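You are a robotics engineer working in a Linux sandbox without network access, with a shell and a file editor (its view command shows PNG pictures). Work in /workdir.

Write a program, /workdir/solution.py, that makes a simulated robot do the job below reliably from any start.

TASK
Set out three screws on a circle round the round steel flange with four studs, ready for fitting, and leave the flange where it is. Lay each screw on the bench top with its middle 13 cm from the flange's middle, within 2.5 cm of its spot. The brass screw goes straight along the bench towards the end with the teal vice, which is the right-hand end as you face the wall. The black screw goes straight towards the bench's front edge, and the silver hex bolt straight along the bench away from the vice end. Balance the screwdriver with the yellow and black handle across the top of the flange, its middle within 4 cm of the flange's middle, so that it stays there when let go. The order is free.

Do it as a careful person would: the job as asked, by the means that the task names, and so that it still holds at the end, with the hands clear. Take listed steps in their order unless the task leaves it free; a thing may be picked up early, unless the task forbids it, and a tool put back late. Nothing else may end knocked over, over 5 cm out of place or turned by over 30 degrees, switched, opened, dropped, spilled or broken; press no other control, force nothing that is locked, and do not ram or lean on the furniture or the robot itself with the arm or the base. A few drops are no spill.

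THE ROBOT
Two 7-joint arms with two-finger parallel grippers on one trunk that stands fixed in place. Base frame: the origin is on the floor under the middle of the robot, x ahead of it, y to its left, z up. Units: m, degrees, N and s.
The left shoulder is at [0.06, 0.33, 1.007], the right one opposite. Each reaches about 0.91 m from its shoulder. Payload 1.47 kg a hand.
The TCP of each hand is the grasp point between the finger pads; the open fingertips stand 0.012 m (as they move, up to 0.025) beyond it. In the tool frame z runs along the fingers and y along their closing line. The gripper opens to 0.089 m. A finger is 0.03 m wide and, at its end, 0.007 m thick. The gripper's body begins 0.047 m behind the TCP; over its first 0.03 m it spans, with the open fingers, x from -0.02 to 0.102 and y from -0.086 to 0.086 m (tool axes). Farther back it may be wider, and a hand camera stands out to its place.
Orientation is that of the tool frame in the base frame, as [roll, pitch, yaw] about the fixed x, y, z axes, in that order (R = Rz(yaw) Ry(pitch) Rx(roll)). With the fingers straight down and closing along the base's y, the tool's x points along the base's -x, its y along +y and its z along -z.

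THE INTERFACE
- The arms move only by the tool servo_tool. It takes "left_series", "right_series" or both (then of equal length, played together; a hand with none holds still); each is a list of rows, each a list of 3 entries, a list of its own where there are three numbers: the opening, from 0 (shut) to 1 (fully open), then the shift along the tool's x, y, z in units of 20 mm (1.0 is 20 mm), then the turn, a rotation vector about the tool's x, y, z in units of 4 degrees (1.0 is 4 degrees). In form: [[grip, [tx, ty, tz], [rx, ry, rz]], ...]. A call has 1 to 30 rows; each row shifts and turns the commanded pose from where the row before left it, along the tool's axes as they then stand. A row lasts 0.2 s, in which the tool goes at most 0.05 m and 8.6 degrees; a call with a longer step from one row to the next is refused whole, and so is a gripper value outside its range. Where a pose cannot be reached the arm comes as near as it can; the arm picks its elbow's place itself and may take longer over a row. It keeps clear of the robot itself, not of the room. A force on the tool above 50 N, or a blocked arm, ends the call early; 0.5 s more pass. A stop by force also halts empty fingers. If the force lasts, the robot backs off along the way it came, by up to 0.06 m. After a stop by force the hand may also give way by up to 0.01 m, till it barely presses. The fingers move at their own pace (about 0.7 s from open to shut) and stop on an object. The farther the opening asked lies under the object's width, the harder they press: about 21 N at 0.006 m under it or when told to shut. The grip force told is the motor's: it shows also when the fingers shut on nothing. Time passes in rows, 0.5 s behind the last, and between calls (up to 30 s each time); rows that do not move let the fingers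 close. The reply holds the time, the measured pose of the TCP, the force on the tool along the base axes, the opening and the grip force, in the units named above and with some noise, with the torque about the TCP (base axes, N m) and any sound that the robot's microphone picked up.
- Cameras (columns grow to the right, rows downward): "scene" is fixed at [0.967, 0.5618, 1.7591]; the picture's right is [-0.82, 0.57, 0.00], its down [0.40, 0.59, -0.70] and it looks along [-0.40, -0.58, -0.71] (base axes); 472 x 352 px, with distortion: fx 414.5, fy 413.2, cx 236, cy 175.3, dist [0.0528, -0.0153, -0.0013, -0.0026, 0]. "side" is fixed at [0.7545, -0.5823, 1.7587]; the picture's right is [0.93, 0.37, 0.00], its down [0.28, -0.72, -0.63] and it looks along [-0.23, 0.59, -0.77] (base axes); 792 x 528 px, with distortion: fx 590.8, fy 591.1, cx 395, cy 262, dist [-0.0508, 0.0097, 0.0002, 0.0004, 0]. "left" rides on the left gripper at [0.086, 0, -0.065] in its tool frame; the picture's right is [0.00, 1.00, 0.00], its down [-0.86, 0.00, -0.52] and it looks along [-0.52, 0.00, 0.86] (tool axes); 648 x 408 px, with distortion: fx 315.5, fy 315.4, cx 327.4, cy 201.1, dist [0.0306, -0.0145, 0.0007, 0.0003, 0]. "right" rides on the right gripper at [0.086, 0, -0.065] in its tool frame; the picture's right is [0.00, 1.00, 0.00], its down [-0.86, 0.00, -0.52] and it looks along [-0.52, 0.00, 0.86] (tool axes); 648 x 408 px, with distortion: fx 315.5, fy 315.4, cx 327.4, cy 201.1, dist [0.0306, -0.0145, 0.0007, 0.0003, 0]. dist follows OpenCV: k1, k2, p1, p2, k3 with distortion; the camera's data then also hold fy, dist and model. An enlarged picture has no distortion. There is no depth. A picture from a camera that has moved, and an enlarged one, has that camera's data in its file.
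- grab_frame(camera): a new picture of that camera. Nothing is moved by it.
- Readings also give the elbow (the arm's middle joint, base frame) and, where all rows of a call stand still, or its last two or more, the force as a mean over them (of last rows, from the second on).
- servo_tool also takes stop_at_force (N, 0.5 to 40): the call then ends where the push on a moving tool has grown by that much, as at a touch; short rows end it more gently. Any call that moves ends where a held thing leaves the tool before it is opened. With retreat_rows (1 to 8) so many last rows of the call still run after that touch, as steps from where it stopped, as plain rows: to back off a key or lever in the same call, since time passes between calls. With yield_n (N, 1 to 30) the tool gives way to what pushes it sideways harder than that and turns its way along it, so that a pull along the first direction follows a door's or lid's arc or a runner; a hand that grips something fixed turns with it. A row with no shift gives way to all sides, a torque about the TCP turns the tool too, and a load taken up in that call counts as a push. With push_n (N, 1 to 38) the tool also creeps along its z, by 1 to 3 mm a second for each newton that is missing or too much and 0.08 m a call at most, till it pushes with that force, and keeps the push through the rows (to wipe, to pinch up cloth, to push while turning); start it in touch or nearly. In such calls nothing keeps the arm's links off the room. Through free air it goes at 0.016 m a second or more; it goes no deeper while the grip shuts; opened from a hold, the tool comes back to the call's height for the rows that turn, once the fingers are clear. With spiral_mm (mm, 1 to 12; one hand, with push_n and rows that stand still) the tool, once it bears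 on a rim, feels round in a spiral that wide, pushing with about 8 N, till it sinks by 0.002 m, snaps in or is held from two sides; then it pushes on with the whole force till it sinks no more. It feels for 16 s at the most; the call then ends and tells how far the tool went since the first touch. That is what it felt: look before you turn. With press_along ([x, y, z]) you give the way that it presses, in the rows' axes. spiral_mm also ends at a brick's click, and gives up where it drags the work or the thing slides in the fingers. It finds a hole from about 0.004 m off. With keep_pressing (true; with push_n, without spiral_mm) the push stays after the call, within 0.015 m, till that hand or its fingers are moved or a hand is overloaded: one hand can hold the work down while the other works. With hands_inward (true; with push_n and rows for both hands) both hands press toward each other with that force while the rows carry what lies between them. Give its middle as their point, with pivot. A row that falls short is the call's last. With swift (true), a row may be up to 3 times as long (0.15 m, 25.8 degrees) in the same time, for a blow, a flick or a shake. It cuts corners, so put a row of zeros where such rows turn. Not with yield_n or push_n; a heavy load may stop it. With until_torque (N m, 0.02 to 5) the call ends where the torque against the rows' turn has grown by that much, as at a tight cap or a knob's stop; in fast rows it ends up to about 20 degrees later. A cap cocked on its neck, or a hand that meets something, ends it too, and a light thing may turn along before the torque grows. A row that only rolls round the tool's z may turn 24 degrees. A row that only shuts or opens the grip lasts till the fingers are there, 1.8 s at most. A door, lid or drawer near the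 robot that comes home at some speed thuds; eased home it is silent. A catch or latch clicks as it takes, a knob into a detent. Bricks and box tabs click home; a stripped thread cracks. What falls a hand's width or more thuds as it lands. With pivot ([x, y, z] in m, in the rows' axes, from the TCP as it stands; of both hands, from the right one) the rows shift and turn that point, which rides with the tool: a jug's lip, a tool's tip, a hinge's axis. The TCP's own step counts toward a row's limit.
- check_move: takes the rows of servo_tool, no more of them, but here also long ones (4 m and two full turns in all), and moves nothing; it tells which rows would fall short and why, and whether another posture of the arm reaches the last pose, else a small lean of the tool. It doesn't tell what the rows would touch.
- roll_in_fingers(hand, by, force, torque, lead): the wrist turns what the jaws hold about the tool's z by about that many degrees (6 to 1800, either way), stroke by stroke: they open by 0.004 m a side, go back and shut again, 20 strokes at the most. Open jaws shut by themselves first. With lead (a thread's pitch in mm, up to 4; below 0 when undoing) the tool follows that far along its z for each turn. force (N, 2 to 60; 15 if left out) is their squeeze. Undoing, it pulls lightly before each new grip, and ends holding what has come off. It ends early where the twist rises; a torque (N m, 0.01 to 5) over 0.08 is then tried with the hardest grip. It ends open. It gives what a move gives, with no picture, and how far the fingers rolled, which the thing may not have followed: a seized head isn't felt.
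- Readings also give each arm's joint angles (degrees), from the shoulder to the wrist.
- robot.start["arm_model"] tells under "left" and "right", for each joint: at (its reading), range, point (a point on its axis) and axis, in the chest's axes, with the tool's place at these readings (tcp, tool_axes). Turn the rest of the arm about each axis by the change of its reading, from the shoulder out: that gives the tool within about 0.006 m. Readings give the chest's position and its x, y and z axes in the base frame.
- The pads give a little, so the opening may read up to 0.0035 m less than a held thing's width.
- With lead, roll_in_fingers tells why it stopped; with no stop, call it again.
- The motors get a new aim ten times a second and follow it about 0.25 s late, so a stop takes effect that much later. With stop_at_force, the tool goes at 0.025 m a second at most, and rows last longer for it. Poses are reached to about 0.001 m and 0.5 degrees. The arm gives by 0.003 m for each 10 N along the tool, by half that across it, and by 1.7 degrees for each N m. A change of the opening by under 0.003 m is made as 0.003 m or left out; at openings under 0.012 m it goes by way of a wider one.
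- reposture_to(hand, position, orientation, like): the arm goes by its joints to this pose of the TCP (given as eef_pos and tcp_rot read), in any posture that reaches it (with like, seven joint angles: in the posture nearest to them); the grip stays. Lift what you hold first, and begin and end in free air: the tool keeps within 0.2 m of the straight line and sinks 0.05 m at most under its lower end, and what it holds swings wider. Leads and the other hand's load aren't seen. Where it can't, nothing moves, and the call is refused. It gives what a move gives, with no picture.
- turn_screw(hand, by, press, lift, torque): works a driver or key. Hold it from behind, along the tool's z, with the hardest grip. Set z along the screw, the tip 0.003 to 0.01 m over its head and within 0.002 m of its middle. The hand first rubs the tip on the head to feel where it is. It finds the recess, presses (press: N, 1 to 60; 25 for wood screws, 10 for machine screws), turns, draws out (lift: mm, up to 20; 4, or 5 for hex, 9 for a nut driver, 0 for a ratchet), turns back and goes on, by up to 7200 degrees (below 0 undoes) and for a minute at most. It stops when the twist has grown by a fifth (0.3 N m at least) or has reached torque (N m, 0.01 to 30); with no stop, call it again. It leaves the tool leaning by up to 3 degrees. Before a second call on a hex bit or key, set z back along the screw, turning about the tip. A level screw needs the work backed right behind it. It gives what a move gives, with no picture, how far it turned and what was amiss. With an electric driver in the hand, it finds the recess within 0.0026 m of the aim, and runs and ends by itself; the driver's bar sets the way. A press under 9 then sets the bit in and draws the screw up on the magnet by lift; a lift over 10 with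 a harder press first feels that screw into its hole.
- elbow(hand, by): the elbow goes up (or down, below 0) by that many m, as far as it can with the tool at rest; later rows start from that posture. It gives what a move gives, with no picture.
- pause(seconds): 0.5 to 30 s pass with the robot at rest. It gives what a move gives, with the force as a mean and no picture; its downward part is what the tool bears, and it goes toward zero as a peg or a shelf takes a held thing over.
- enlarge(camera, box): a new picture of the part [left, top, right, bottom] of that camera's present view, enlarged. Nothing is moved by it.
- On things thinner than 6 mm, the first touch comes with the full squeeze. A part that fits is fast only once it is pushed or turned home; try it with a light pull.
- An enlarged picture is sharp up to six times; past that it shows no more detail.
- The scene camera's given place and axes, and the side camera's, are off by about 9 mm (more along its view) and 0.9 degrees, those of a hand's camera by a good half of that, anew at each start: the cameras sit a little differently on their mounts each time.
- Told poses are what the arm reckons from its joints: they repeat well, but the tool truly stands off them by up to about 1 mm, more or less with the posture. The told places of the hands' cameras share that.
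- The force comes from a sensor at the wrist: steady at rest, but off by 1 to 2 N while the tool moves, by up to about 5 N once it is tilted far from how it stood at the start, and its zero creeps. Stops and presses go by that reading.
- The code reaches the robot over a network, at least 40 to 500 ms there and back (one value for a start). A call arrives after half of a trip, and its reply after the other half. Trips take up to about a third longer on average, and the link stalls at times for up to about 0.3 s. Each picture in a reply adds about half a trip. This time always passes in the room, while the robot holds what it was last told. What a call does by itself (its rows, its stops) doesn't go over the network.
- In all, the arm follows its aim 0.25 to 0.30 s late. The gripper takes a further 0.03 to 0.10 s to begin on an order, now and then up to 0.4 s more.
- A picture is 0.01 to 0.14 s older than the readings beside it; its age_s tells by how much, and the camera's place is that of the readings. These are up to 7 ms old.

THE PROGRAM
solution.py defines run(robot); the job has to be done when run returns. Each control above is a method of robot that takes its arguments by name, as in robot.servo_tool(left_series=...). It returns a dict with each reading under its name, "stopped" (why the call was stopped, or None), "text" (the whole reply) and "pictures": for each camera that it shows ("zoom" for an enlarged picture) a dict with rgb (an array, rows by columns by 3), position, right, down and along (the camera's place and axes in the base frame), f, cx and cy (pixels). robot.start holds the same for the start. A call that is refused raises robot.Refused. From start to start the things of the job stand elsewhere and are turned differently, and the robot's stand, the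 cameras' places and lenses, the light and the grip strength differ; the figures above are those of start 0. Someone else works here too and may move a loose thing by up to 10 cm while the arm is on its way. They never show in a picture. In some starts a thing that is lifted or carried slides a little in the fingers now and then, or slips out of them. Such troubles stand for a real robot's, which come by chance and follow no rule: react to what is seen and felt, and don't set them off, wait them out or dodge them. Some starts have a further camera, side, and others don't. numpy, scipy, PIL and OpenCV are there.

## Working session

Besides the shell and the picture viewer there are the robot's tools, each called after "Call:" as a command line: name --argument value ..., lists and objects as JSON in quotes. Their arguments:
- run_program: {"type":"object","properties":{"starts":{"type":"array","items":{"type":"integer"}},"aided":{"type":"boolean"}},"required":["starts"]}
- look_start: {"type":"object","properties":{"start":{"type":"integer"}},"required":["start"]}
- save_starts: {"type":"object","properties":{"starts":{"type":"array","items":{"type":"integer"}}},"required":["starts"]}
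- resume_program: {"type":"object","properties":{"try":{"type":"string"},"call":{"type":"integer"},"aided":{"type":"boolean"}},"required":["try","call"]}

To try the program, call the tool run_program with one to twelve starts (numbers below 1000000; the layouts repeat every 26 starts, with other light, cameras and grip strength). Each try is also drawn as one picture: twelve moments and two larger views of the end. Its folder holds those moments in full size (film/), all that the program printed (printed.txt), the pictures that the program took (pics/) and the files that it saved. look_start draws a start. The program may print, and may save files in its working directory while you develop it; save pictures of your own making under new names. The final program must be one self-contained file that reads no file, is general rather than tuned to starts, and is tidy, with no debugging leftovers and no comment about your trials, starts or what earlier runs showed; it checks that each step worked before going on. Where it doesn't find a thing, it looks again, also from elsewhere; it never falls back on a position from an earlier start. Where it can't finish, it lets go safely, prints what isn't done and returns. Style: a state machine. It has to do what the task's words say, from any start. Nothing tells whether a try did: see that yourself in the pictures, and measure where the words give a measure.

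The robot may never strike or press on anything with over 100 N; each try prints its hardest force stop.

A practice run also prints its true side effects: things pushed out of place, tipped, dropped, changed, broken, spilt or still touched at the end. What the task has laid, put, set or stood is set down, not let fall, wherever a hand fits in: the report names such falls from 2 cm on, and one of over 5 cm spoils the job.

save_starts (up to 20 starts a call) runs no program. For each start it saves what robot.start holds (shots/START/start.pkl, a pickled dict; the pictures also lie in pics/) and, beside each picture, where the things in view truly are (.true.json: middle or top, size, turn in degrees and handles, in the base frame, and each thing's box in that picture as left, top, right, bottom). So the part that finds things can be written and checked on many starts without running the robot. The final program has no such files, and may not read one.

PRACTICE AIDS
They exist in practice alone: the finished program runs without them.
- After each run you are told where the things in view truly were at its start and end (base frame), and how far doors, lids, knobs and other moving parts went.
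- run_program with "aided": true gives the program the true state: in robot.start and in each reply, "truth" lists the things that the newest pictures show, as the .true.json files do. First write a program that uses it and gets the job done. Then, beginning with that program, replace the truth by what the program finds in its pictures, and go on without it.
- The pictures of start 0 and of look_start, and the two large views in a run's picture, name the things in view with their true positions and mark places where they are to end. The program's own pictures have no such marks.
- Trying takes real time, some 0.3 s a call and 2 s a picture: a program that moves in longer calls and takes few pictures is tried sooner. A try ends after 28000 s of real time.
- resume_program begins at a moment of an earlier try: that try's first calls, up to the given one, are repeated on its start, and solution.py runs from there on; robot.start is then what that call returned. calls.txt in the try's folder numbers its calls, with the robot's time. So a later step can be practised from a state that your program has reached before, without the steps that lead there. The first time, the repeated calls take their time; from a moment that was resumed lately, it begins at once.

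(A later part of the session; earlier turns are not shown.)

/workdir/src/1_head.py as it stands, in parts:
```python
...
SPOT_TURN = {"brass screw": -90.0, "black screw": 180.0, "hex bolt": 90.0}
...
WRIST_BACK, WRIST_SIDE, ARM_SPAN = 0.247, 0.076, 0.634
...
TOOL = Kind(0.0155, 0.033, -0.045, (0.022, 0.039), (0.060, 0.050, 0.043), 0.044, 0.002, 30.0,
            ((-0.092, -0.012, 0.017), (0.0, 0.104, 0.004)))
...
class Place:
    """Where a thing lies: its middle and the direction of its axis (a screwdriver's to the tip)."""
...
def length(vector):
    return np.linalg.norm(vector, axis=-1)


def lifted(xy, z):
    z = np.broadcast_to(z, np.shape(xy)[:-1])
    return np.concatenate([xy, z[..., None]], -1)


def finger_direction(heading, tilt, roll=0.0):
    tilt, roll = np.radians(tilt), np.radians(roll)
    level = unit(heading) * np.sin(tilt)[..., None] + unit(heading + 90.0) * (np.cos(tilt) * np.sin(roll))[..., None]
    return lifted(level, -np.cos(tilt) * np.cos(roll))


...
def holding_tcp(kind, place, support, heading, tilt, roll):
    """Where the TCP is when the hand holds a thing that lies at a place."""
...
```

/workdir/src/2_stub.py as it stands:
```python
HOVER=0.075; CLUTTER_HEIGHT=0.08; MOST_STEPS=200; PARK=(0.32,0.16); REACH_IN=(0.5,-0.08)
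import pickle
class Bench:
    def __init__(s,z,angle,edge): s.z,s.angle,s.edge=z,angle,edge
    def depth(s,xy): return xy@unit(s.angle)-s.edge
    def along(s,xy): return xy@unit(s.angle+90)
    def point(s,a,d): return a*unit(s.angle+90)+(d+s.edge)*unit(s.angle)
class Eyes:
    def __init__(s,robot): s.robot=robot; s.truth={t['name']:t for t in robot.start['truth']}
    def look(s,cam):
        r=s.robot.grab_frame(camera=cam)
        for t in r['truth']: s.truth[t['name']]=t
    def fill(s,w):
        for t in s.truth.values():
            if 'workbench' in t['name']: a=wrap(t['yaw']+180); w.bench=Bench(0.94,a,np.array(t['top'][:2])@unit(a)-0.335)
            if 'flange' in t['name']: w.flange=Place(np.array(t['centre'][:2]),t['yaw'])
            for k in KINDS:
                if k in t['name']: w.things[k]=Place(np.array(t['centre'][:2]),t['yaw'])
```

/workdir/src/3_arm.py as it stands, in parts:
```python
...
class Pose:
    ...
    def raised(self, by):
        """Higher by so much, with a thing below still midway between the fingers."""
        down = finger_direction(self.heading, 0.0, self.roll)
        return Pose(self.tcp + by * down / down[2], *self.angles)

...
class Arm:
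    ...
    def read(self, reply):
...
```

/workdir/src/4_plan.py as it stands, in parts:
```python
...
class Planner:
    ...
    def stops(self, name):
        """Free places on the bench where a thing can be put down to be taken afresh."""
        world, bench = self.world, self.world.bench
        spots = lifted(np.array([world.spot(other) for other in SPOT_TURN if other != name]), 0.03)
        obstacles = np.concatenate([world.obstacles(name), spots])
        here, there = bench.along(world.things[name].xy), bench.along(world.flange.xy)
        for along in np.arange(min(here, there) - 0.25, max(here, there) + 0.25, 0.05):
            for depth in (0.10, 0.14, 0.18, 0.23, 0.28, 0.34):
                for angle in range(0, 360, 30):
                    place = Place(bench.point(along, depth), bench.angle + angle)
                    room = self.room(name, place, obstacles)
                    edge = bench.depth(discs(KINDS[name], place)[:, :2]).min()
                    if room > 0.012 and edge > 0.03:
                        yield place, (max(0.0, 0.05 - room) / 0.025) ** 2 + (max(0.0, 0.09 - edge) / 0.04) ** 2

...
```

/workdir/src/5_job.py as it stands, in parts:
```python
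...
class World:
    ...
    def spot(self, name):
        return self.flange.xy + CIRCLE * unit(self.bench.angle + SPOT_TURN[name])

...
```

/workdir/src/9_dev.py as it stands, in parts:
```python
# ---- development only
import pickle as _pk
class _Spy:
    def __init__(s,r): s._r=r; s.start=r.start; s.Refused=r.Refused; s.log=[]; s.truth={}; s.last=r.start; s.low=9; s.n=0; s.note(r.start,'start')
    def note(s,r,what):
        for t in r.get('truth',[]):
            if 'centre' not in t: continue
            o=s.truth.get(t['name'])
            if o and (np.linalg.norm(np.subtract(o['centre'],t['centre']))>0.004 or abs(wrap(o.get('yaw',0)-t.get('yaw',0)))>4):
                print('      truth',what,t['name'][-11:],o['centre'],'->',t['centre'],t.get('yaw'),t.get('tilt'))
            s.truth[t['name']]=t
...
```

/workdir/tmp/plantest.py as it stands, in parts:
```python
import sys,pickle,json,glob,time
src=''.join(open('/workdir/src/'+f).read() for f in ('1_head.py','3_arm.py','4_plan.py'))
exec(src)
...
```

Call:
run_program --starts '[14,7,3]' --aided true

```text
start 14: the program crashed; ended at 100 s after 59 calls; force stops 0; side effects: none; picture: runs/005_start14/film.png
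truly, at the start (base frame, m): eighty millimetre brass screw middle [0.251, -0.61, 0.947], turned 135.0 degrees; window workbench top [0.707, -0.424, 0.94], turned 135.0 degrees; eighty millimetre black screw middle [0.289, -0.514, 0.947], turned 135.0 degrees; sixty millimetre hex bolt middle [0.527, -0.292, 0.948], turned 135.0 degrees; flat screwdriver middle [0.824, -0.129, 0.955], turned -87.0 degrees; blank flange middle [0.488, -0.584, 0.955], turned 135.0 degrees
truly, at the end (base frame, m): eighty millimetre brass screw middle [0.395, -0.678, 0.947], turned 135.0 degrees; window workbench top [0.707, -0.424, 0.94], turned 135.0 degrees; eighty millimetre black screw middle [0.397, -0.496, 0.946], turned -175.0 degrees; sixty millimetre hex bolt middle [0.578, -0.493, 0.948], turned 156.0 degrees; flat screwdriver middle [0.824, -0.129, 0.955], turned -87.0 degrees; blank flange middle [0.488, -0.584, 0.955], turned 135.0 degrees; tape measure middle [0.421, -0.852, 0.978], turned 135.0 degrees
al True
[48s #30] grasp 
  touch True 0.0006
  opening 0.0072
[58s #35] carry q [-36.3, -50.6, -1.0, 160.8, -3.4, 54.9, 9.6] elbow [-0.0959, -0.2161, 1.2329]
      truth servo_tool black screw [0.289, -0.515, 0.948] -> [0.289, -0.514, 0.988] 135.0 1
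      truth servo_tool black screw [0.289, -0.514, 0.988] -> [0.396, -0.493, 0.986] -175.0 2
  carried True 0.0072
[62s #38] set_down q [-14.5, -31.3, -13.6, 142.3, 0.7, 55.4, -32.4] elbow [-0.048, -0.3151, 1.2839]
      truth servo_tool black screw [0.396, -0.493, 0.987] -> [0.396, -0.493, 0.947] -175.0 2
  set down True -0.0001 0.0072
[68s #39] let_go 
[70s #41] inspect 
[73s #43] choose 
[73s #44] approach hex bolt right facing 180.0 tilt 15.0 roll 0.0 -> [ 0.58  -0.492] 155 final True
[75s #46] grasp 
  touch True 0.0005
  opening 0.0096
[85s #51] carry q [-19.4, -7.6, 28.2, 127.0, -10.9, 51.3, 60.1] elbow [0.0749, -0.3089, 1.3041]
      truth servo_tool re hex bolt [0.525, -0.293, 0.948] -> [0.525, -0.293, 0.988] 136.0 4
      truth servo_tool re hex bolt [0.525, -0.293, 0.988] -> [0.578, -0.493, 0.987] 155.0 5
  carried True 0.0096
[89s #54] set_down q [-27.4, 1.7, 10.9, 112.8, -3.0, 50.7, 10.4] elbow [0.118, -0.349, 1.2979]
      truth servo_tool re hex bolt [0.578, -0.494, 0.987] -> [0.578, -0.494, 0.948] 156.0 4
  set down True 0.0006 0.0096
[95s #55] let_go 
[97s #57] inspect 
[100s #59] choose 
lowest elbow 1.2243
Traceback (most recent call last):
  File "solution.py", line 647, in run
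    try: _run(_SPY[0])
         ~~~~^^^^^^^^^
  File "solution.py", line 601, in run
    Job(robot).run()
    ~~~~~~~~~~~~~~^^
  File "solution.py", line 466, in run
    state = state()
  File "solution.py", line 640, in g
    return f(self)
  File "solution.py", line 509, in choose
    for transfer in self.planner.transfers(name, 4.0)[:12]:
                    ~~~~~~~~~~~~~~~~~~~~~~^^^^^^^^^^^
  File "solution.py", line 403, in transfers
    for place, cost in self.stops(name)]
                       ~~~~~~~~~~^^^^^^
  File "solution.py", line 370, in stops
    obstacles = np.concatenate([world.obstacles(name), spots])
ValueError: all the input array dimensions except for the concatenation axis must match exactly, but along dimension 1, the array at index 0 has size 4 and the array at index 1 has size 3

start 7: the program ran to its end; ended at 145 s after 80 calls; force stops 0; side effects: none; picture: runs/005_start7/film.png
truly, at the start (base frame, m): eighty millimetre brass screw middle [0.547, 0.183, 0.947], turned -135.0 degrees; window workbench top [0.318, 0.742, 0.94], turned -135.0 degrees; eighty millimetre black screw middle [0.41, 0.32, 0.947], turned -135.0 degrees; sixty millimetre hex bolt middle [0.106, 0.587, 0.948], turned -135.0 degrees; flat screwdriver middle [0.248, 0.855, 0.955], turned 115.0 degrees; blank flange middle [0.317, 0.53, 0.955], turned -135.0 degrees
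truly, at the end (base frame, m): eighty millimetre brass screw middle [0.41, 0.438, 0.947], turned -165.0 degrees; window workbench top [0.318, 0.742, 0.94], turned -135.0 degrees; eighty millimetre black screw middle [0.224, 0.441, 0.946], turned 175.0 degrees; sixty millimetre hex bolt middle [0.224, 0.622, 0.948], turned -115.0 degrees; flat screwdriver middle [0.328, 0.543, 0.971], turned 45.0 degrees; blank flange middle [0.317, 0.53, 0.955], turned -135.0 degrees
truly, parts that move: vice handle turns from 0 (shut) to 4800 (open) degrees: 1920 at the start, 1920 to 1920 on the way, 1920 at the end
0.9, 139.6, 0.1, 63.6, 46.2] elbow [-0.0069, 0.3301, 1.2971]
      truth servo_tool black screw [0.409, 0.321, 0.947] -> [0.41, 0.32, 0.987] -135.0 4
      truth servo_tool black screw [0.41, 0.32, 0.987] -> [0.224, 0.438, 0.986] 175.0 4
  carried True 0.0072
[70s #38] set_down q [0.4, -64.7, -20.3, 152.9, -18.5, 90.5, -13.7] elbow [-0.1841, 0.3501, 1.1768]
      truth servo_tool black screw [0.224, 0.438, 0.986] -> [0.224, 0.438, 0.947] 175.0 4
  set down True 0.0012 0.0072
[75s #39] let_go 
[78s #41] inspect 
[81s #43] choose 
[81s #44] approach hex bolt left facing 180.0 tilt 10.0 roll 0.0 -> [0.225 0.622] 245 final True
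[84s #46] grasp 
  touch True 0.0007
  opening 0.0091
[95s #51] carry q [-27.8, -74.4, -41.2, 156.5, -39.9, 82.5, 2.1] elbow [-0.1961, 0.234, 1.1242]
      truth servo_tool re hex bolt [0.106, 0.587, 0.948] -> [0.106, 0.586, 0.988] -135.0 2
      truth servo_tool re hex bolt [0.106, 0.586, 0.988] -> [0.225, 0.623, 0.987] -115.0 2
  carried True 0.0091
[100s #54] set_down q [-17.1, -45.9, -33.5, 144.2, -29.0, 68.8, 30.1] elbow [-0.1209, 0.305, 1.2419]
      truth servo_tool re hex bolt [0.225, 0.623, 0.987] -> [0.224, 0.622, 0.948] -115.0 2
  set down True 0.0007 0.0091
[105s #55] let_go 
[109s #57] inspect 
[111s #59] choose 
[111s #60] approach screwdriver left facing 0.0 tilt 15.0 roll 0.0 -> [0.328 0.541] 45 final True
      truth servo_tool screwdriver [0.248, 0.855, 0.955] -> [0.263, 0.888, 0.955] 116.0 0
      truth grab_frame screwdriver [0.263, 0.888, 0.955] -> [0.276, 0.911, 0.955] 114.0 22
[115s #62] choose 
      truth check_move screwdriver [0.276, 0.911, 0.955] -> [0.284, 0.929, 0.955] 118.0 1
[115s #63] approach screwdriver left facing 0.0 tilt 15.0 roll 0.0 -> [0.328 0.541] 45 final True
[117s #65] grasp 
  touch True 0.0009
  opening 0.0331
[128s #70] carry q [-31.8, 23.6, -36.4, 93.8, 2.4, 57.6, 51.6] elbow [0.1761, 0.4389, 1.2579]
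      truth servo_tool screwdriver [0.284, 0.928, 0.955] -> [0.283, 0.929, 0.995] 118.0 0
      truth servo_tool screwdriver [0.283, 0.929, 0.995] -> [0.328, 0.541, 0.993] 45.0 0
  carried True 0.0331
[134s #73] set_down q [-12.1, -53.9, -17.6, 153.7, -21.2, 66.0, 26.6] elbow [-0.1458, 0.302, 1.2201]
      truth servo_tool screwdriver [0.327, 0.541, 0.994] -> [0.328, 0.543, 0.971] 45.0 0
  set down True 0.0008 0.0331
[138s #74] let_go 
[141s #76] inspect 
[142s #78] choose 
[142s #78] finish 
{'brass screw': 0.04, 'black screw': 0.12, 'hex bolt': 0.04, 'screwdriver': 0.43}
lowest elbow 1.123

start 3: the program crashed; ended at 106 s after 59 calls; force stops 0; side effects: none; picture: runs/005_start3/film.png
truly, at the start (base frame, m): eighty millimetre brass screw middle [0.569, -0.357, 0.947], turned 180.0 degrees; window workbench top [0.8, 0.3, 0.94], turned 180.0 degrees; eighty millimetre black screw middle [0.549, -0.242, 0.947], turned 180.0 degrees; sixty millimetre hex bolt middle [0.531, 0.209, 0.948], turned 180.0 degrees; flat screwdriver middle [0.821, 0.279, 0.955], turned 5.0 degrees; blank flange middle [0.781, -0.218, 0.955], turned 180.0 degrees
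truly, at the end (base frame, m): eighty millimetre brass screw middle [0.782, -0.344, 0.946], turned 179.0 degrees; window workbench top [0.8, 0.3, 0.94], turned 180.0 degrees; eighty millimetre black screw middle [0.652, -0.217, 0.947], turned -130.0 degrees; sixty millimetre hex bolt middle [0.782, -0.088, 0.948], turned -160.0 degrees; flat screwdriver middle [0.821, 0.279, 0.955], turned 5.0 degrees; blank flange middle [0.781, -0.218, 0.955], turned 180.0 degrees; tape measure middle [0.9, -0.351, 0.978], turned 180.0 degrees
8] 230 final True
[51s #30] grasp 
  touch True 0.0006
  opening 0.0073
[62s #35] carry q [46.3, -6.0, -34.4, 126.8, -9.0, 43.6, 17.2] elbow [0.0901, -0.341, 1.3031]
      truth servo_tool black screw [0.549, -0.242, 0.947] -> [0.549, -0.242, 0.988] 180.0 1
      truth servo_tool black screw [0.549, -0.242, 0.988] -> [0.651, -0.218, 0.987] -130.0 1
  carried True 0.0073
[66s #38] set_down q [35.1, 18.0, -32.7, 93.5, 22.9, 62.0, -54.4] elbow [0.1851, -0.277, 1.2719]
      truth servo_tool black screw [0.651, -0.218, 0.987] -> [0.652, -0.217, 0.947] -130.0 1
  set down True -0.0 0.0073
[71s #39] let_go 
[74s #41] inspect 
[76s #43] choose 
[76s #44] approach hex bolt right facing 180.0 tilt 35.0 roll 0.0 -> [ 0.781 -0.088] 200 final True
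[80s #46] grasp 
  touch True 0.0002
  opening 0.0091
[90s #51] carry q [80.8, 40.2, -35.8, 77.4, -8.5, 47.9, 60.9] elbow [0.1262, -0.1159, 1.2029]
      truth servo_tool re hex bolt [0.531, 0.21, 0.948] -> [0.531, 0.21, 0.988] 179.0 3
      truth servo_tool re hex bolt [0.531, 0.21, 0.988] -> [0.782, -0.087, 0.986] -160.0 3
  carried True 0.0091
[96s #54] set_down q [28.1, 34.5, -13.3, 77.7, 14.3, 33.8, -10.0] elbow [0.2492, -0.243, 1.2199]
      truth servo_tool re hex bolt [0.782, -0.088, 0.987] -> [0.782, -0.087, 0.948] -160.0 2
  set down True 0.0004 0.0091
[101s #55] let_go 
[104s #57] inspect 
[106s #59] choose 
lowest elbow 1.2029
Traceback (most recent call last):
  File "solution.py", line 647, in run
    try: _run(_SPY[0])
         ~~~~^^^^^^^^^
  File "solution.py", line 601, in run
    Job(robot).run()
    ~~~~~~~~~~~~~~^^
  File "solution.py", line 466, in run
    state = state()
  File "solution.py", line 640, in g
    return f(self)
  File "solution.py", line 509, in choose
    for transfer in self.planner.transfers(name, 4.0)[:12]:
                    ~~~~~~~~~~~~~~~~~~~~~~^^^^^^^^^^^
  File "solution.py", line 403, in transfers
    for place, cost in self.stops(name)]
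                       ~~~~~~~~~~^^^^^^
  File "solution.py", line 370, in stops
    obstacles = np.concatenate([world.obstacles(name), spots])
ValueError: all the input array dimensions except for the concatenation axis must match exactly, but along dimension 1, the array at index 0 has size 4 and the array at index 1 has size 3
```

```bash
cd /workdir/src && python3 - <<'E'
s=open('4_plan.py').read()
s=s.replace('''        spots = lifted(np.array([world.spot(other) for other in SPOT_TURN if other != name]), 0.03)
''','''        spots = [[*world.spot(other), 0.03, 0.0] for other in SPOT_TURN if other != name]
''')
open('4_plan.py','w').write(s)
s=open('9_dev.py').read()
s=s.replace("import pickle as _pk\n","import pickle as _pk, builtins as _b\n_F=open('log.txt','w')\ndef print(*a): _b.print(*a,file=_F,flush=True)\n")
s=s.replace("print('      truth',what,t['name'][-11:],o['centre'],'->',t['centre'],t.get('yaw'),t.get('tilt'))","print('      truth',r.get('t',''),what[:5],t['name'][-11:],o['centre'],'->',t['centre'],t.get('yaw'),t.get('tilt'))")
open('9_dev.py','w').write(s)
E
cat > ../edit.py <<'E'
def sub(f,pairs):
    f='/workdir/src/'+f; s=open(f).read()
    for a,b in pairs:
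        assert s.count(a)==1,(f,a,s.count(a))
        s=s.replace(a,b)
    open(f,'w').write(s)
E
cat 1_head.py 2_stub.py 3_arm.py 4_plan.py 5_job.py 9_dev.py > ../solution.py
```

```text
(no output)
```

Call:
run_program --starts '[14,3,2,4,6,9,15,19,20,22,23,24]' --aided true

```text
start 14: the program ran to its end; ended at 194 s after 108 calls; force stops 0; side effects: none; picture: runs/006_start14/film.png
truly, at the start (base frame, m): eighty millimetre brass screw middle [0.251, -0.61, 0.947], turned 135.0 degrees; window workbench top [0.707, -0.424, 0.94], turned 135.0 degrees; eighty millimetre black screw middle [0.289, -0.514, 0.947], turned 135.0 degrees; sixty millimetre hex bolt middle [0.527, -0.292, 0.948], turned 135.0 degrees; flat screwdriver middle [0.824, -0.129, 0.955], turned -87.0 degrees; blank flange middle [0.488, -0.584, 0.955], turned 135.0 degrees
truly, at the end (base frame, m): eighty millimetre brass screw middle [0.392, -0.68, 0.946], turned 136.0 degrees; window workbench top [0.707, -0.424, 0.94], turned 135.0 degrees; eighty millimetre black screw middle [0.397, -0.496, 0.946], turned -174.0 degrees; sixty millimetre hex bolt middle [0.578, -0.493, 0.948], turned 155.0 degrees; flat screwdriver middle [0.478, -0.574, 0.969], turned 133.0 degrees; blank flange middle [0.488, -0.584, 0.955], turned 135.0 degrees; tape measure middle [0.421, -0.852, 0.978], turned 135.0 degrees

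start 3: the program ran to its end; ended at 179 s after 95 calls; force stops 0; side effects: none; picture: runs/006_start3/film.png
truly, at the start (base frame, m): eighty millimetre brass screw middle [0.569, -0.357, 0.947], turned 180.0 degrees; window workbench top [0.8, 0.3, 0.94], turned 180.0 degrees; eighty millimetre black screw middle [0.549, -0.242, 0.947], turned 180.0 degrees; sixty millimetre hex bolt middle [0.531, 0.209, 0.948], turned 180.0 degrees; flat screwdriver middle [0.821, 0.279, 0.955], turned 5.0 degrees; blank flange middle [0.781, -0.218, 0.955], turned 180.0 degrees
truly, at the end (base frame, m): eighty millimetre brass screw middle [0.78, -0.347, 0.947], turned -180.0 degrees; window workbench top [0.8, 0.3, 0.94], turned 180.0 degrees; eighty millimetre black screw middle [0.649, -0.213, 0.946], turned -130.0 degrees; sixty millimetre hex bolt middle [0.781, -0.086, 0.948], turned -160.0 degrees; flat screwdriver middle [0.797, -0.219, 0.971], turned -1.0 degrees; blank flange middle [0.781, -0.218, 0.955], turned 180.0 degrees

start 2: the program ran to its end; ended at 255 s after 129 calls; force stops 0; side effects: none; picture: runs/006_start2/film.png
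truly, at the start (base frame, m): eighty millimetre brass screw middle [0.597, -0.343, 0.947], turned 180.0 degrees; window workbench top [0.8, 0.3, 0.94], turned 180.0 degrees; eighty millimetre black screw middle [0.567, -0.24, 0.947], turned 180.0 degrees; sixty millimetre hex bolt middle [0.578, 0.257, 0.948], turned 180.0 degrees; flat screwdriver middle [0.654, 0.511, 0.955], turned 124.0 degrees; blank flange middle [0.725, -0.162, 0.955], turned 180.0 degrees; vice handle middle [0.471, -0.87, 0.988], turned to 1920.0 degrees (shut 0.0, open 4800.0); vice jaw middle [0.547, -0.87, 1.024], slid to 0.032 (shut 0.0, open 0.08)
truly, at the end (base frame, m): eighty millimetre brass screw middle [0.725, -0.295, 0.946], turned -179.0 degrees; window workbench top [0.8, 0.3, 0.94], turned 180.0 degrees; eighty millimetre black screw middle [0.593, -0.159, 0.946], turned -130.0 degrees; sixty millimetre hex bolt middle [0.725, -0.032, 0.948], turned 150.0 degrees; flat screwdriver middle [0.741, -0.16, 0.971], turned 0.0 degrees; blank flange middle [0.725, -0.162, 0.955], turned 180.0 degrees
truly, parts that move: vice handle turns from 0 (shut) to 4800 (open) degrees: 1920 at the start, 1920 to 1920 on the way, 1920 at the end; vice jaw slides from 0 (shut) to 80 (open) mm: 32 at the start, 32 to 32 on the way, 32 at the end

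start 4: the program ran to its end; ended at 163 s after 78 calls; force stops 0; side effects: none; picture: runs/006_start4/film.png
truly, at the start (base frame, m): eighty millimetre brass screw middle [0.571, -0.421, 0.947], turned 180.0 degrees; window workbench top [0.8, 0.25, 0.94], turned 180.0 degrees; eighty millimetre black screw middle [0.55, -0.351, 0.947], turned 180.0 degrees; sixty millimetre hex bolt middle [0.576, 0.121, 0.948], turned 180.0 degrees; flat screwdriver middle [0.68, 0.37, 0.955], turned -144.0 degrees; blank flange middle [0.676, -0.147, 0.955], turned 180.0 degrees; vice handle middle [0.471, -0.92, 0.988], turned to 1920.0 degrees (shut 0.0, open 4800.0); vice jaw middle [0.547, -0.92, 1.024], slid to 0.032 (shut 0.0, open 0.08)
truly, at the end (base frame, m): eighty millimetre brass screw middle [0.676, -0.274, 0.946], turned 180.0 degrees; window workbench top [0.8, 0.25, 0.94], turned 180.0 degrees; eighty millimetre black screw middle [0.547, -0.147, 0.947], turned -130.0 degrees; sixty millimetre hex bolt middle [0.677, -0.016, 0.948], turned 150.0 degrees; flat screwdriver middle [0.66, -0.149, 0.971], turned -178.0 degrees; blank flange middle [0.676, -0.147, 0.955], turned 180.0 degrees
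truly, parts that move: vice handle turns from 0 (shut) to 4800 (open) degrees: 1920 at the start, 1920 to 1920 on the way, 1920 at the end; vice jaw slides from 0 (shut) to 80 (open) mm: 32 at the start, 32 to 32 on the way, 32 at the end

start 6: the program ran to its end; ended at 212 s after 98 calls; force stops 0; side effects: none; picture: runs/006_start6/film.png
truly, at the start (base frame, m): eighty millimetre brass screw middle [0.58, -0.27, 0.947], turned 180.0 degrees; window workbench top [0.8, 0.25, 0.94], turned 180.0 degrees; eighty millimetre black screw middle [0.55, -0.142, 0.947], turned 180.0 degrees; sixty millimetre hex bolt middle [0.531, 0.279, 0.948], turned 180.0 degrees; flat screwdriver middle [0.583, 0.413, 0.955], turned 117.0 degrees; blank flange middle [0.837, 0.017, 0.955], turned 180.0 degrees
truly, at the end (base frame, m): eighty millimetre brass screw middle [0.837, -0.113, 0.947], turned -160.0 degrees; window workbench top [0.8, 0.25, 0.94], turned 180.0 degrees; eighty millimetre black screw middle [0.707, 0.015, 0.947], turned -130.0 degrees; sixty millimetre hex bolt middle [0.837, 0.146, 0.948], turned 170.0 degrees; flat screwdriver middle [0.853, 0.018, 0.971], turned 0.0 degrees; blank flange middle [0.837, 0.017, 0.955], turned 180.0 degrees

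start 9: the program ran to its end; ended at 148 s after 79 calls; force stops 0; side effects: none; picture: runs/006_start9/film.png
truly, at the start (base frame, m): eighty millimetre brass screw middle [0.59, -0.456, 0.947], turned 180.0 degrees; window workbench top [0.8, 0.2, 0.94], turned -180.0 degrees; eighty millimetre black screw middle [0.578, -0.229, 0.947], turned -180.0 degrees; sixty millimetre hex bolt middle [0.574, 0.053, 0.948], turned -180.0 degrees; flat screwdriver middle [0.544, 0.193, 0.955], turned 148.0 degrees; blank flange middle [0.814, 0.023, 0.955], turned -180.0 degrees
truly, at the end (base frame, m): eighty millimetre brass screw middle [0.816, -0.109, 0.947], turned -160.0 degrees; window workbench top [0.8, 0.2, 0.94], turned -180.0 degrees; eighty millimetre black screw middle [0.686, 0.02, 0.946], turned -130.0 degrees; sixty millimetre hex bolt middle [0.813, 0.153, 0.948], turned 170.0 degrees; flat screwdriver middle [0.799, 0.024, 0.971], turned 179.0 degrees; blank flange middle [0.814, 0.023, 0.955], turned 180.0 degrees

start 15: the program ran to its end; ended at 147 s after 79 calls; force stops 0; side effects: none; picture: runs/006_start15/film.png
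truly, at the start (base frame, m): eighty millimetre brass screw middle [0.51, -0.243, 0.947], turned 180.0 degrees; window workbench top [0.75, 0.25, 0.94], turned 180.0 degrees; eighty millimetre black screw middle [0.514, -0.13, 0.947], turned 180.0 degrees; sixty millimetre hex bolt middle [0.535, 0.329, 0.948], turned 180.0 degrees; flat screwdriver middle [0.5, 0.554, 0.955], turned -176.0 degrees; blank flange middle [0.747, 0.262, 0.955], turned 180.0 degrees
truly, at the end (base frame, m): eighty millimetre brass screw middle [0.746, 0.134, 0.946], turned -151.0 degrees; window workbench top [0.75, 0.25, 0.94], turned 180.0 degrees; eighty millimetre black screw middle [0.617, 0.264, 0.947], turned 130.0 degrees; sixty millimetre hex bolt middle [0.748, 0.392, 0.948], turned -171.0 degrees; flat screwdriver middle [0.731, 0.262, 0.971], turned -179.0 degrees; blank flange middle [0.747, 0.262, 0.955], turned 180.0 degrees

start 19: the program ran to its end; ended at 133 s after 77 calls; force stops 0; side effects: none; picture: runs/006_start19/film.png
truly, at the start (base frame, m): eighty millimetre brass screw middle [0.587, 0.163, 0.947], turned -135.0 degrees; window workbench top [0.354, 0.707, 0.94], turned -135.0 degrees; eighty millimetre black screw middle [0.504, 0.257, 0.947], turned -135.0 degrees; sixty millimetre hex bolt middle [0.16, 0.583, 0.948], turned -135.0 degrees; flat screwdriver middle [0.363, 0.745, 0.955], turned -106.0 degrees; blank flange middle [0.549, 0.504, 0.955], turned -135.0 degrees; vice handle middle [0.949, -0.352, 0.988], turned to 1920.0 degrees (shut 0.0, open 4800.0)
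truly, at the end (base frame, m): eighty millimetre brass screw middle [0.642, 0.41, 0.946], turned -165.0 degrees; window workbench top [0.354, 0.707, 0.94], turned -135.0 degrees; eighty millimetre black screw middle [0.457, 0.412, 0.947], turned 175.0 degrees; sixty millimetre hex bolt middle [0.457, 0.596, 0.948], turned -145.0 degrees; flat screwdriver middle [0.538, 0.494, 0.971], turned -135.0 degrees; blank flange middle [0.549, 0.504, 0.955], turned -135.0 degrees
truly, parts that move: vice handle turns from 0 (shut) to 4800 (open) degrees: 1920 at the start, 1920 to 1920 on the way, 1920 at the end

start 20: the program ran to its end; ended at 155 s after 84 calls; force stops 0; side effects: none; picture: runs/006_start20/film.png
truly, at the start (base frame, m): eighty millimetre brass screw middle [0.521, -0.32, 0.947], turned 180.0 degrees; window workbench top [0.75, 0.25, 0.94], turned 180.0 degrees; eighty millimetre black screw middle [0.502, -0.154, 0.947], turned 180.0 degrees; sixty millimetre hex bolt middle [0.489, 0.225, 0.948], turned 180.0 degrees; flat screwdriver middle [0.711, 0.574, 0.955], turned 124.0 degrees; blank flange middle [0.744, 0.214, 0.955], turned 180.0 degrees
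truly, at the end (base frame, m): eighty millimetre brass screw middle [0.745, 0.083, 0.947], turned -150.0 degrees; window workbench top [0.75, 0.25, 0.94], turned 180.0 degrees; eighty millimetre black screw middle [0.615, 0.214, 0.947], turned 130.0 degrees; sixty millimetre hex bolt middle [0.743, 0.343, 0.948], turned -180.0 degrees; flat screwdriver middle [0.742, 0.229, 0.971], turned 91.0 degrees; blank flange middle [0.744, 0.214, 0.955], turned 180.0 degrees

start 22: the program ran to its end; ended at 190 s after 95 calls; force stops 0; side effects: none; picture: runs/006_start22/film.png
truly, at the start (base frame, m): eighty millimetre brass screw middle [0.62, -0.443, 0.947], turned 180.0 degrees; window workbench top [0.85, 0.2, 0.94], turned 180.0 degrees; eighty millimetre black screw middle [0.594, -0.316, 0.947], turned 180.0 degrees; sixty millimetre hex bolt middle [0.612, 0.0, 0.948], turned 180.0 degrees; flat screwdriver middle [0.662, 0.232, 0.955], turned 162.0 degrees; blank flange middle [0.786, -0.256, 0.955], turned 180.0 degrees
truly, at the end (base frame, m): eighty millimetre brass screw middle [0.788, -0.383, 0.946], turned 179.0 degrees; window workbench top [0.85, 0.2, 0.94], turned 180.0 degrees; eighty millimetre black screw middle [0.653, -0.254, 0.946], turned -131.0 degrees; sixty millimetre hex bolt middle [0.785, -0.126, 0.948], turned -160.0 degrees; flat screwdriver middle [0.802, -0.257, 0.971], turned -1.0 degrees; blank flange middle [0.786, -0.256, 0.955], turned 180.0 degrees

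start 23: the program ran to its end; ended at 210 s after 95 calls; force stops 0; side effects: none; picture: runs/006_start23/film.png
truly, at the start (base frame, m): eighty millimetre brass screw middle [0.559, -0.391, 0.947], turned 180.0 degrees; window workbench top [0.75, 0.25, 0.94], turned 180.0 degrees; eighty millimetre black screw middle [0.527, -0.231, 0.947], turned 180.0 degrees; sixty millimetre hex bolt middle [0.526, 0.072, 0.948], turned 180.0 degrees; flat screwdriver middle [0.551, 0.326, 0.955], turned -122.0 degrees; blank flange middle [0.825, -0.039, 0.955], turned 180.0 degrees
truly, at the end (base frame, m): eighty millimetre brass screw middle [0.825, -0.168, 0.946], turned -170.0 degrees; window workbench top [0.75, 0.25, 0.94], turned 180.0 degrees; eighty millimetre black screw middle [0.692, -0.037, 0.946], turned -131.0 degrees; sixty millimetre hex bolt middle [0.825, 0.092, 0.948], turned 160.0 degrees; flat screwdriver middle [0.841, -0.039, 0.971], turned 0.0 degrees; blank flange middle [0.825, -0.039, 0.955], turned 180.0 degrees

start 24: the program ran to its end; ended at 139 s after 79 calls; force stops 0; side effects: none; picture: runs/006_start24/film.png
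truly, at the start (base frame, m): eighty millimetre brass screw middle [0.522, -0.194, 0.947], turned -180.0 degrees; window workbench top [0.75, 0.25, 0.94], turned -180.0 degrees; eighty millimetre black screw middle [0.491, -0.164, 0.947], turned 180.0 degrees; sixty millimetre hex bolt middle [0.486, 0.151, 0.948], turned -180.0 degrees; flat screwdriver middle [0.632, 0.595, 0.955], turned 139.0 degrees; blank flange middle [0.663, -0.012, 0.955], turned 180.0 degrees
truly, at the end (base frame, m): eighty millimetre brass screw middle [0.664, -0.142, 0.947], turned -160.0 degrees; window workbench top [0.75, 0.25, 0.94], turned -180.0 degrees; eighty millimetre black screw middle [0.534, -0.011, 0.947], turned -130.0 degrees; sixty millimetre hex bolt middle [0.663, 0.118, 0.948], turned 160.0 degrees; flat screwdriver middle [0.645, -0.013, 0.971], turned 180.0 degrees; blank flange middle [0.663, -0.012, 0.955], turned -180.0 degrees
```

```bash
cd /workdir; grep -E "STOPPED|text:|check:|not reach|carried False|False [-0-9]|lowest elbow 1\.[01]" runs/006_*/log.txt | cut -c10-330; echo; grep -h "set down" runs/006_*/log.txt | awk '{printf "%s ",$4}'; echo; grep -c approach runs/006_*/log.txt | cut -c10- | tr '\n' ' '; echo; python3 - <<'E'
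import glob,re
for f in sorted(glob.glob('runs/006_*/log.txt')):
    st=''
    for l in open(f):
        if l.startswith('['): st=l.split()[2]; who=' '.join(l.split()[3:5]) if st=='approach' else ''
        if 'truth' in l and st not in('carry','set_down'): print(f[9:16],st,who,l.strip()[6:])
E
```

```text
start14/log.txt:      STOPPED stopped in row 4 (right hand): the held thing left the tool; the commanded pose is now the measured one
start14/log.txt:  carried False 0.0
start14/log.txt:      STOPPED stopped in row 10 (right hand): the held thing left the tool; the commanded pose is now the measured one
start14/log.txt:  carried False 0.0
start14/log.txt:lowest elbow 1.1719
start15/log.txt:lowest elbow 1.131
start19/log.txt:lowest elbow 1.1399
start2/log.txt:      STOPPED stopped in row 4 (left hand): the held thing left the tool; the commanded pose is now the measured one
start2/log.txt:  carried False 0.0
start2/log.txt:      STOPPED stopped in row 7 (right hand): the held thing left the tool; the commanded pose is now the measured one
start2/log.txt:  carried False 0.0
start2/log.txt:lowest elbow 1.1978
start20/log.txt:      check: left hand would fall short: row 2 (row 2: the arm is stretched; short by 0.006 m and 1.0 degrees; another posture of the arm reaches the last pose)
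start20/log.txt:  not reachable left 180.0 40.0 0.0
start20/log.txt:      check: left hand would fall short: row 2 (row 2: the arm is stretched; short by 0.006 m and 1.0 degrees; another posture of the arm reaches the last pose)
start20/log.txt:  not reachable left 180.0 40.0 0.0
start20/log.txt:      check: left hand would fall short: row 2 (row 2: the arm is stretched; short by 0.006 m and 1.0 degrees; another posture of the arm reaches the last pose)
start20/log.txt:  not reachable left 180.0 40.0 0.0
start20/log.txt:lowest elbow 1.183
start23/log.txt:lowest elbow 1.1489
start4/log.txt:lowest elbow 1.1682
start6/log.txt:      check: left hand would fall short: row 4 (row 4: the arm is stretched; short by 0.031 m and 16.0 degrees; another posture of the arm reaches the last pose)
start6/log.txt:  not reachable left 0.0 45.0 0.0
start6/log.txt:      check: left hand would fall short: row 4 (row 4: the arm is stretched; short by 0.013 m and 7.0 degrees; another posture of the arm reaches the last pose)
start6/log.txt:  not reachable left 0.0 40.0 0.0
start6/log.txt:      check: left hand would fall short: row 4 (row 4: the arm is stretched; short by 0.031 m and 16.0 degrees; another posture of the arm reaches the last pose)
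start6/log.txt:  not reachable left 0.0 45.0 0.0
start6/log.txt:lowest elbow 1.1749
start9/log.txt:lowest elbow 1.1252

0.0007 0.0011 0.002 0.0007 -0.0009 0.0005 0.0009 0.001 0.0013 0.0011 0.001 0.0009 0.0003 0.0002 0.0023 0.0005 0.0007 -0.001 0.0008 0.0002 -0.0003 0.0008 0.0012 0.0007 0.0013 0.0011 0.0004 0.0004 0.0002 0.0008 0.001 0.001 0.0007 0.001 0.0023 0.0005 -0.0002 0.0003 0.0003 0.0001 0.0016 0.0005 0.0002 0.0009 -0.0008 -0.0007 0.0025 0.0018 0.0002 -0.0011 0.0008 0.0009 -0.0003 
start14/log.txt:6 start15/log.txt:4 start19/log.txt:4 start2/log.txt:8 start20/log.txt:4 start22/log.txt:5 start23/log.txt:5 start24/log.txt:4 start3/log.txt:5 start4/log.txt:4 start6/log.txt:5 start9/log.txt:4 
start2/ let_go  47.9 servo brass screw [0.725, -0.291, 0.947] -> [0.725, -0.295, 0.946] -179.0 30
start2/ approach screwdriver left 157.8 servo screwdriver [0.654, 0.505, 0.955] -> [0.664, 0.538, 0.955] 124.0 0
start2/ approach screwdriver left  grab_ screwdriver [0.664, 0.538, 0.955] -> [0.669, 0.558, 0.955] 124.0 0
start4/ let_go  51.2 servo brass screw [0.676, -0.278, 0.947] -> [0.676, -0.274, 0.946] 180.0 30
```

```bash
cd /workdir; grep -B7 -A12 STOPPED runs/006_start14/log.txt | cut -c1-150 | grep -v "inspect\|choose"; echo ======; grep -B6 -A5 STOPPED runs/006_start2/log.txt | cut -c1-150| grep -v "inspect\|choose"
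```

```text
[103s #60] approach screwdriver right facing 180.0 tilt 20.0 roll -30.0 -> [ 0.477 -0.573] 135 final True
[109s #62] grasp 
  touch True -0.0006
  touch True -0.0009
  opening 0.0272
[122s #69] carry q [3.4, 45.3, 18.9, 65.3, 2.4, 38.5, -86.6] elbow [0.302, -0.299, 1.178]
      STOPPED stopped in row 4 (right hand): the held thing left the tool; the commanded pose is now the measured one
  carried False 0.0
[124s #70] let_go 
[132s #75] approach screwdriver right facing 180.0 tilt 20.0 roll -30.0 -> [ 0.477 -0.573] 135 final True
[138s #77] grasp 
  touch True -0.0008
  touch True -0.0009
  opening 0.0272
[151s #84] carry q [4.6, 46.2, 16.9, 63.2, 4.7, 39.6, -88.5] elbow [0.3039, -0.2948, 1.1729]
      truth 152.4 servo screwdriver [0.828, -0.129, 0.956] -> [0.805, -0.129, 0.995] -88.0 45
      STOPPED stopped in row 10 (right hand): the held thing left the tool; the commanded pose is now the measured one
      truth 154.9 servo screwdriver [0.805, -0.129, 0.995] -> [0.726, -0.265, 0.953] -128.0 79
  carried False 0.0
[155s #86] let_go 
[162s #91] approach screwdriver right facing 180.0 tilt 25.0 roll 0.0 -> [ 0.477 -0.573] 135 final True
[166s #93] grasp 
  touch True 0.0002
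  opening 0.0304
[178s #98] carry q [13.7, 34.5, -15.8, 75.8, 33.2, 58.3, -65.1] elbow [0.2649, -0.2949, 1.2199]
      truth 179.0 servo screwdriver [0.727, -0.266, 0.953] -> [0.726, -0.266, 0.992] -130.0 79
      truth 183.6 servo screwdriver [0.726, -0.266, 0.992] -> [0.477, -0.574, 0.992] 133.0 79
======
[124s #63] approach screwdriver left facing 180.0 tilt 20.0 roll 0.0 -> [0.565 0.038] 90 final False
[127s #65] grasp 
  touch True 0.0015
  opening 0.0331
[139s #70] carry q [11.5, 36.0, -45.9, 79.0, 46.4, 76.9, -96.0] elbow [0.265, 0.327, 1.223]
      STOPPED stopped in row 4 (left hand): the held thing left the tool; the commanded pose is now the measured one
      truth 140.4 servo screwdriver [0.654, 0.511, 0.955] -> [0.654, 0.505, 0.955] 123.0 0
  carried False 0.0
[140s #71] let_go 
--
[195s #98] approach screwdriver right facing 0.0 tilt 15.0 roll 0.0 -> [ 0.741 -0.162] 360 final True
[200s #100] grasp 
  touch True 0.0003
  opening 0.0328
[211s #105] carry q [8.2, 20.5, 23.1, 94.5, 6.0, 59.3, -64.3] elbow [0.2039, -0.289, 1.2639]
      truth 213.0 servo screwdriver [0.564, 0.037, 0.956] -> [0.564, 0.037, 0.995] 91.0 4
      STOPPED stopped in row 7 (right hand): the held thing left the tool; the commanded pose is now the measured one
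      truth 215.0 servo screwdriver [0.564, 0.037, 0.995] -> [0.597, 0.009, 0.955] 74.0 0
  carried False 0.0
[215s #107] let_go 
```

```bash
cd /workdir; python3 - <<'E'
import pickle,glob
for f in sorted(glob.glob('runs/006_*/log.pkl')):
    L=pickle.load(open(f,'rb'))
    print(f[9:16],[(max(e['read']['left_grip_force'],e['read']['right_grip_force']),min(e['read']['left_opening'],e['read']['right_opening'])) for e in L if e['state']=='carry'])
E
grep -A3 "carry q" runs/006_start2/log.txt | grep truth | cut -c1-110
cat > tmp/reach14.py <<'E'
import pickle
exec(''.join(open('/workdir/src/'+f).read() for f in ('1_head.py','3_arm.py')))
S=np.array([0.06,-0.33,1.007]); pl=Place(np.array([0.824,-0.129]),-87.)
for lift in (0,0.015,0.04):
  for roll in (0,-10,-15,-20,-25):
    o=[]
    for t in (10,20,30,40,50):
        h=93.; tcp=holding_tcp(TOOL,pl,0.94,np.array(h),np.array(t*1.),np.array(roll*1.)); tcp=Pose(tcp,h,t,roll).raised(lift).tcp
        f=finger_direction(h,t,roll); w=tcp-WRIST_BACK*f-S; a=w@f; o.append(round(float(np.hypot(a,length(w-a*f)-0.076)),3))
    print(lift,roll,o)
E
python3 tmp/reach14.py
```

```text
start14 [(28.3, 0.0072), (28.6, 0.0072), (27.8, 0.0092), (27.5, 0.0304)]
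start15 [(27.7, 0.0072), (28.0, 0.0072), (28.2, 0.0092), (27.7, 0.02)]
start19 [(27.7, 0.0071), (28.1, 0.0071), (27.6, 0.0092), (28.2, 0.0331)]
start2/ [(25.0, 0.007), (24.9, 0.007), (24.4, 0.0094), (25.2, 0.0328), (25.2, 0.0328)]
start20 [(28.2, 0.0072), (27.8, 0.0072), (28.1, 0.0091), (27.8, 0.0199)]
start22 [(27.4, 0.0072), (27.8, 0.0072), (27.4, 0.0091), (28.0, 0.0336), (28.1, 0.0336)]
start23 [(27.7, 0.0072), (27.5, 0.0072), (28.3, 0.0092), (27.9, 0.0335), (27.7, 0.0328)]
start24 [(27.9, 0.0072), (27.6, 0.0072), (28.0, 0.0092), (26.6, 0.0324)]
start3/ [(20.4, 0.0073), (20.6, 0.0073), (20.3, 0.0091), (20.9, 0.0333), (20.7, 0.0333)]
start4/ [(28.3, 0.0071), (28.0, 0.0071), (28.5, 0.0092), (27.5, 0.0332)]
start6/ [(28.1, 0.0071), (27.8, 0.0071), (27.6, 0.0092), (27.0, 0.0333), (27.8, 0.0326)]
start9/ [(27.5, 0.0072), (27.9, 0.0072), (28.3, 0.0092), (27.5, 0.0336)]
      truth 38.8 servo brass screw [0.597, -0.344, 0.947] -> [0.597, -0.344, 0.987] -179.0 3
      truth 40.8 servo brass screw [0.597, -0.344, 0.987] -> [0.725, -0.291, 0.987] -179.0 3
      truth 65.8 servo black screw [0.567, -0.24, 0.947] -> [0.567, -0.24, 0.987] 179.0 3
      truth 68.9 servo black screw [0.567, -0.24, 0.987] -> [0.595, -0.161, 0.987] -130.0 3
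      truth 98.9 servo re hex bolt [0.578, 0.256, 0.948] -> [0.577, 0.256, 0.989] -180.0 2
      truth 102.2 servo re hex bolt [0.577, 0.256, 0.989] -> [0.725, -0.032, 0.986] 150.0 2
      truth 140.4 servo screwdriver [0.654, 0.511, 0.955] -> [0.654, 0.505, 0.955] 123.0 0
      truth 174.9 servo screwdriver [0.669, 0.558, 0.956] -> [0.669, 0.558, 0.996] 125.0 2
      truth 180.1 servo screwdriver [0.669, 0.558, 0.996] -> [0.567, 0.037, 0.994] 91.0 1
      truth 213.0 servo screwdriver [0.564, 0.037, 0.956] -> [0.564, 0.037, 0.995] 91.0 4
      truth 215.0 servo screwdriver [0.564, 0.037, 0.995] -> [0.597, 0.009, 0.955] 74.0 0
      truth 238.4 servo screwdriver [0.597, 0.009, 0.956] -> [0.597, 0.009, 0.995] 74.0 0
      truth 242.2 servo screwdriver [0.597, 0.009, 0.995] -> [0.741, -0.159, 0.996] 1.0 5
0 0 [0.742, 0.731, 0.722, 0.714, 0.707]
0 -10 [0.697, 0.688, 0.682, 0.678, 0.677]
0 -15 [0.675, 0.667, 0.662, 0.66, 0.662]
0 -20 [0.653, 0.646, 0.642, 0.642, 0.646]
0 -25 [0.632, 0.625, 0.623, 0.625, 0.631]
0.015 0 [0.746, 0.735, 0.726, 0.717, 0.71]
0.015 -10 [0.699, 0.69, 0.683, 0.679, 0.677]
0.015 -15 [0.676, 0.667, 0.662, 0.66, 0.66]
0.015 -20 [0.652, 0.644, 0.641, 0.64, 0.643]
0.015 -25 [0.629, 0.622, 0.619, 0.621, 0.627]
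0.04 0 [0.754, 0.743, 0.733, 0.723, 0.715]
0.04 -10 [0.703, 0.693, 0.686, 0.681, 0.678]
0.04 -15 [0.677, 0.668, 0.662, 0.659, 0.659]
0.04 -20 [0.651, 0.643, 0.638, 0.637, 0.639]
0.04 -25 [0.625, 0.618, 0.615, 0.615, 0.62]
```

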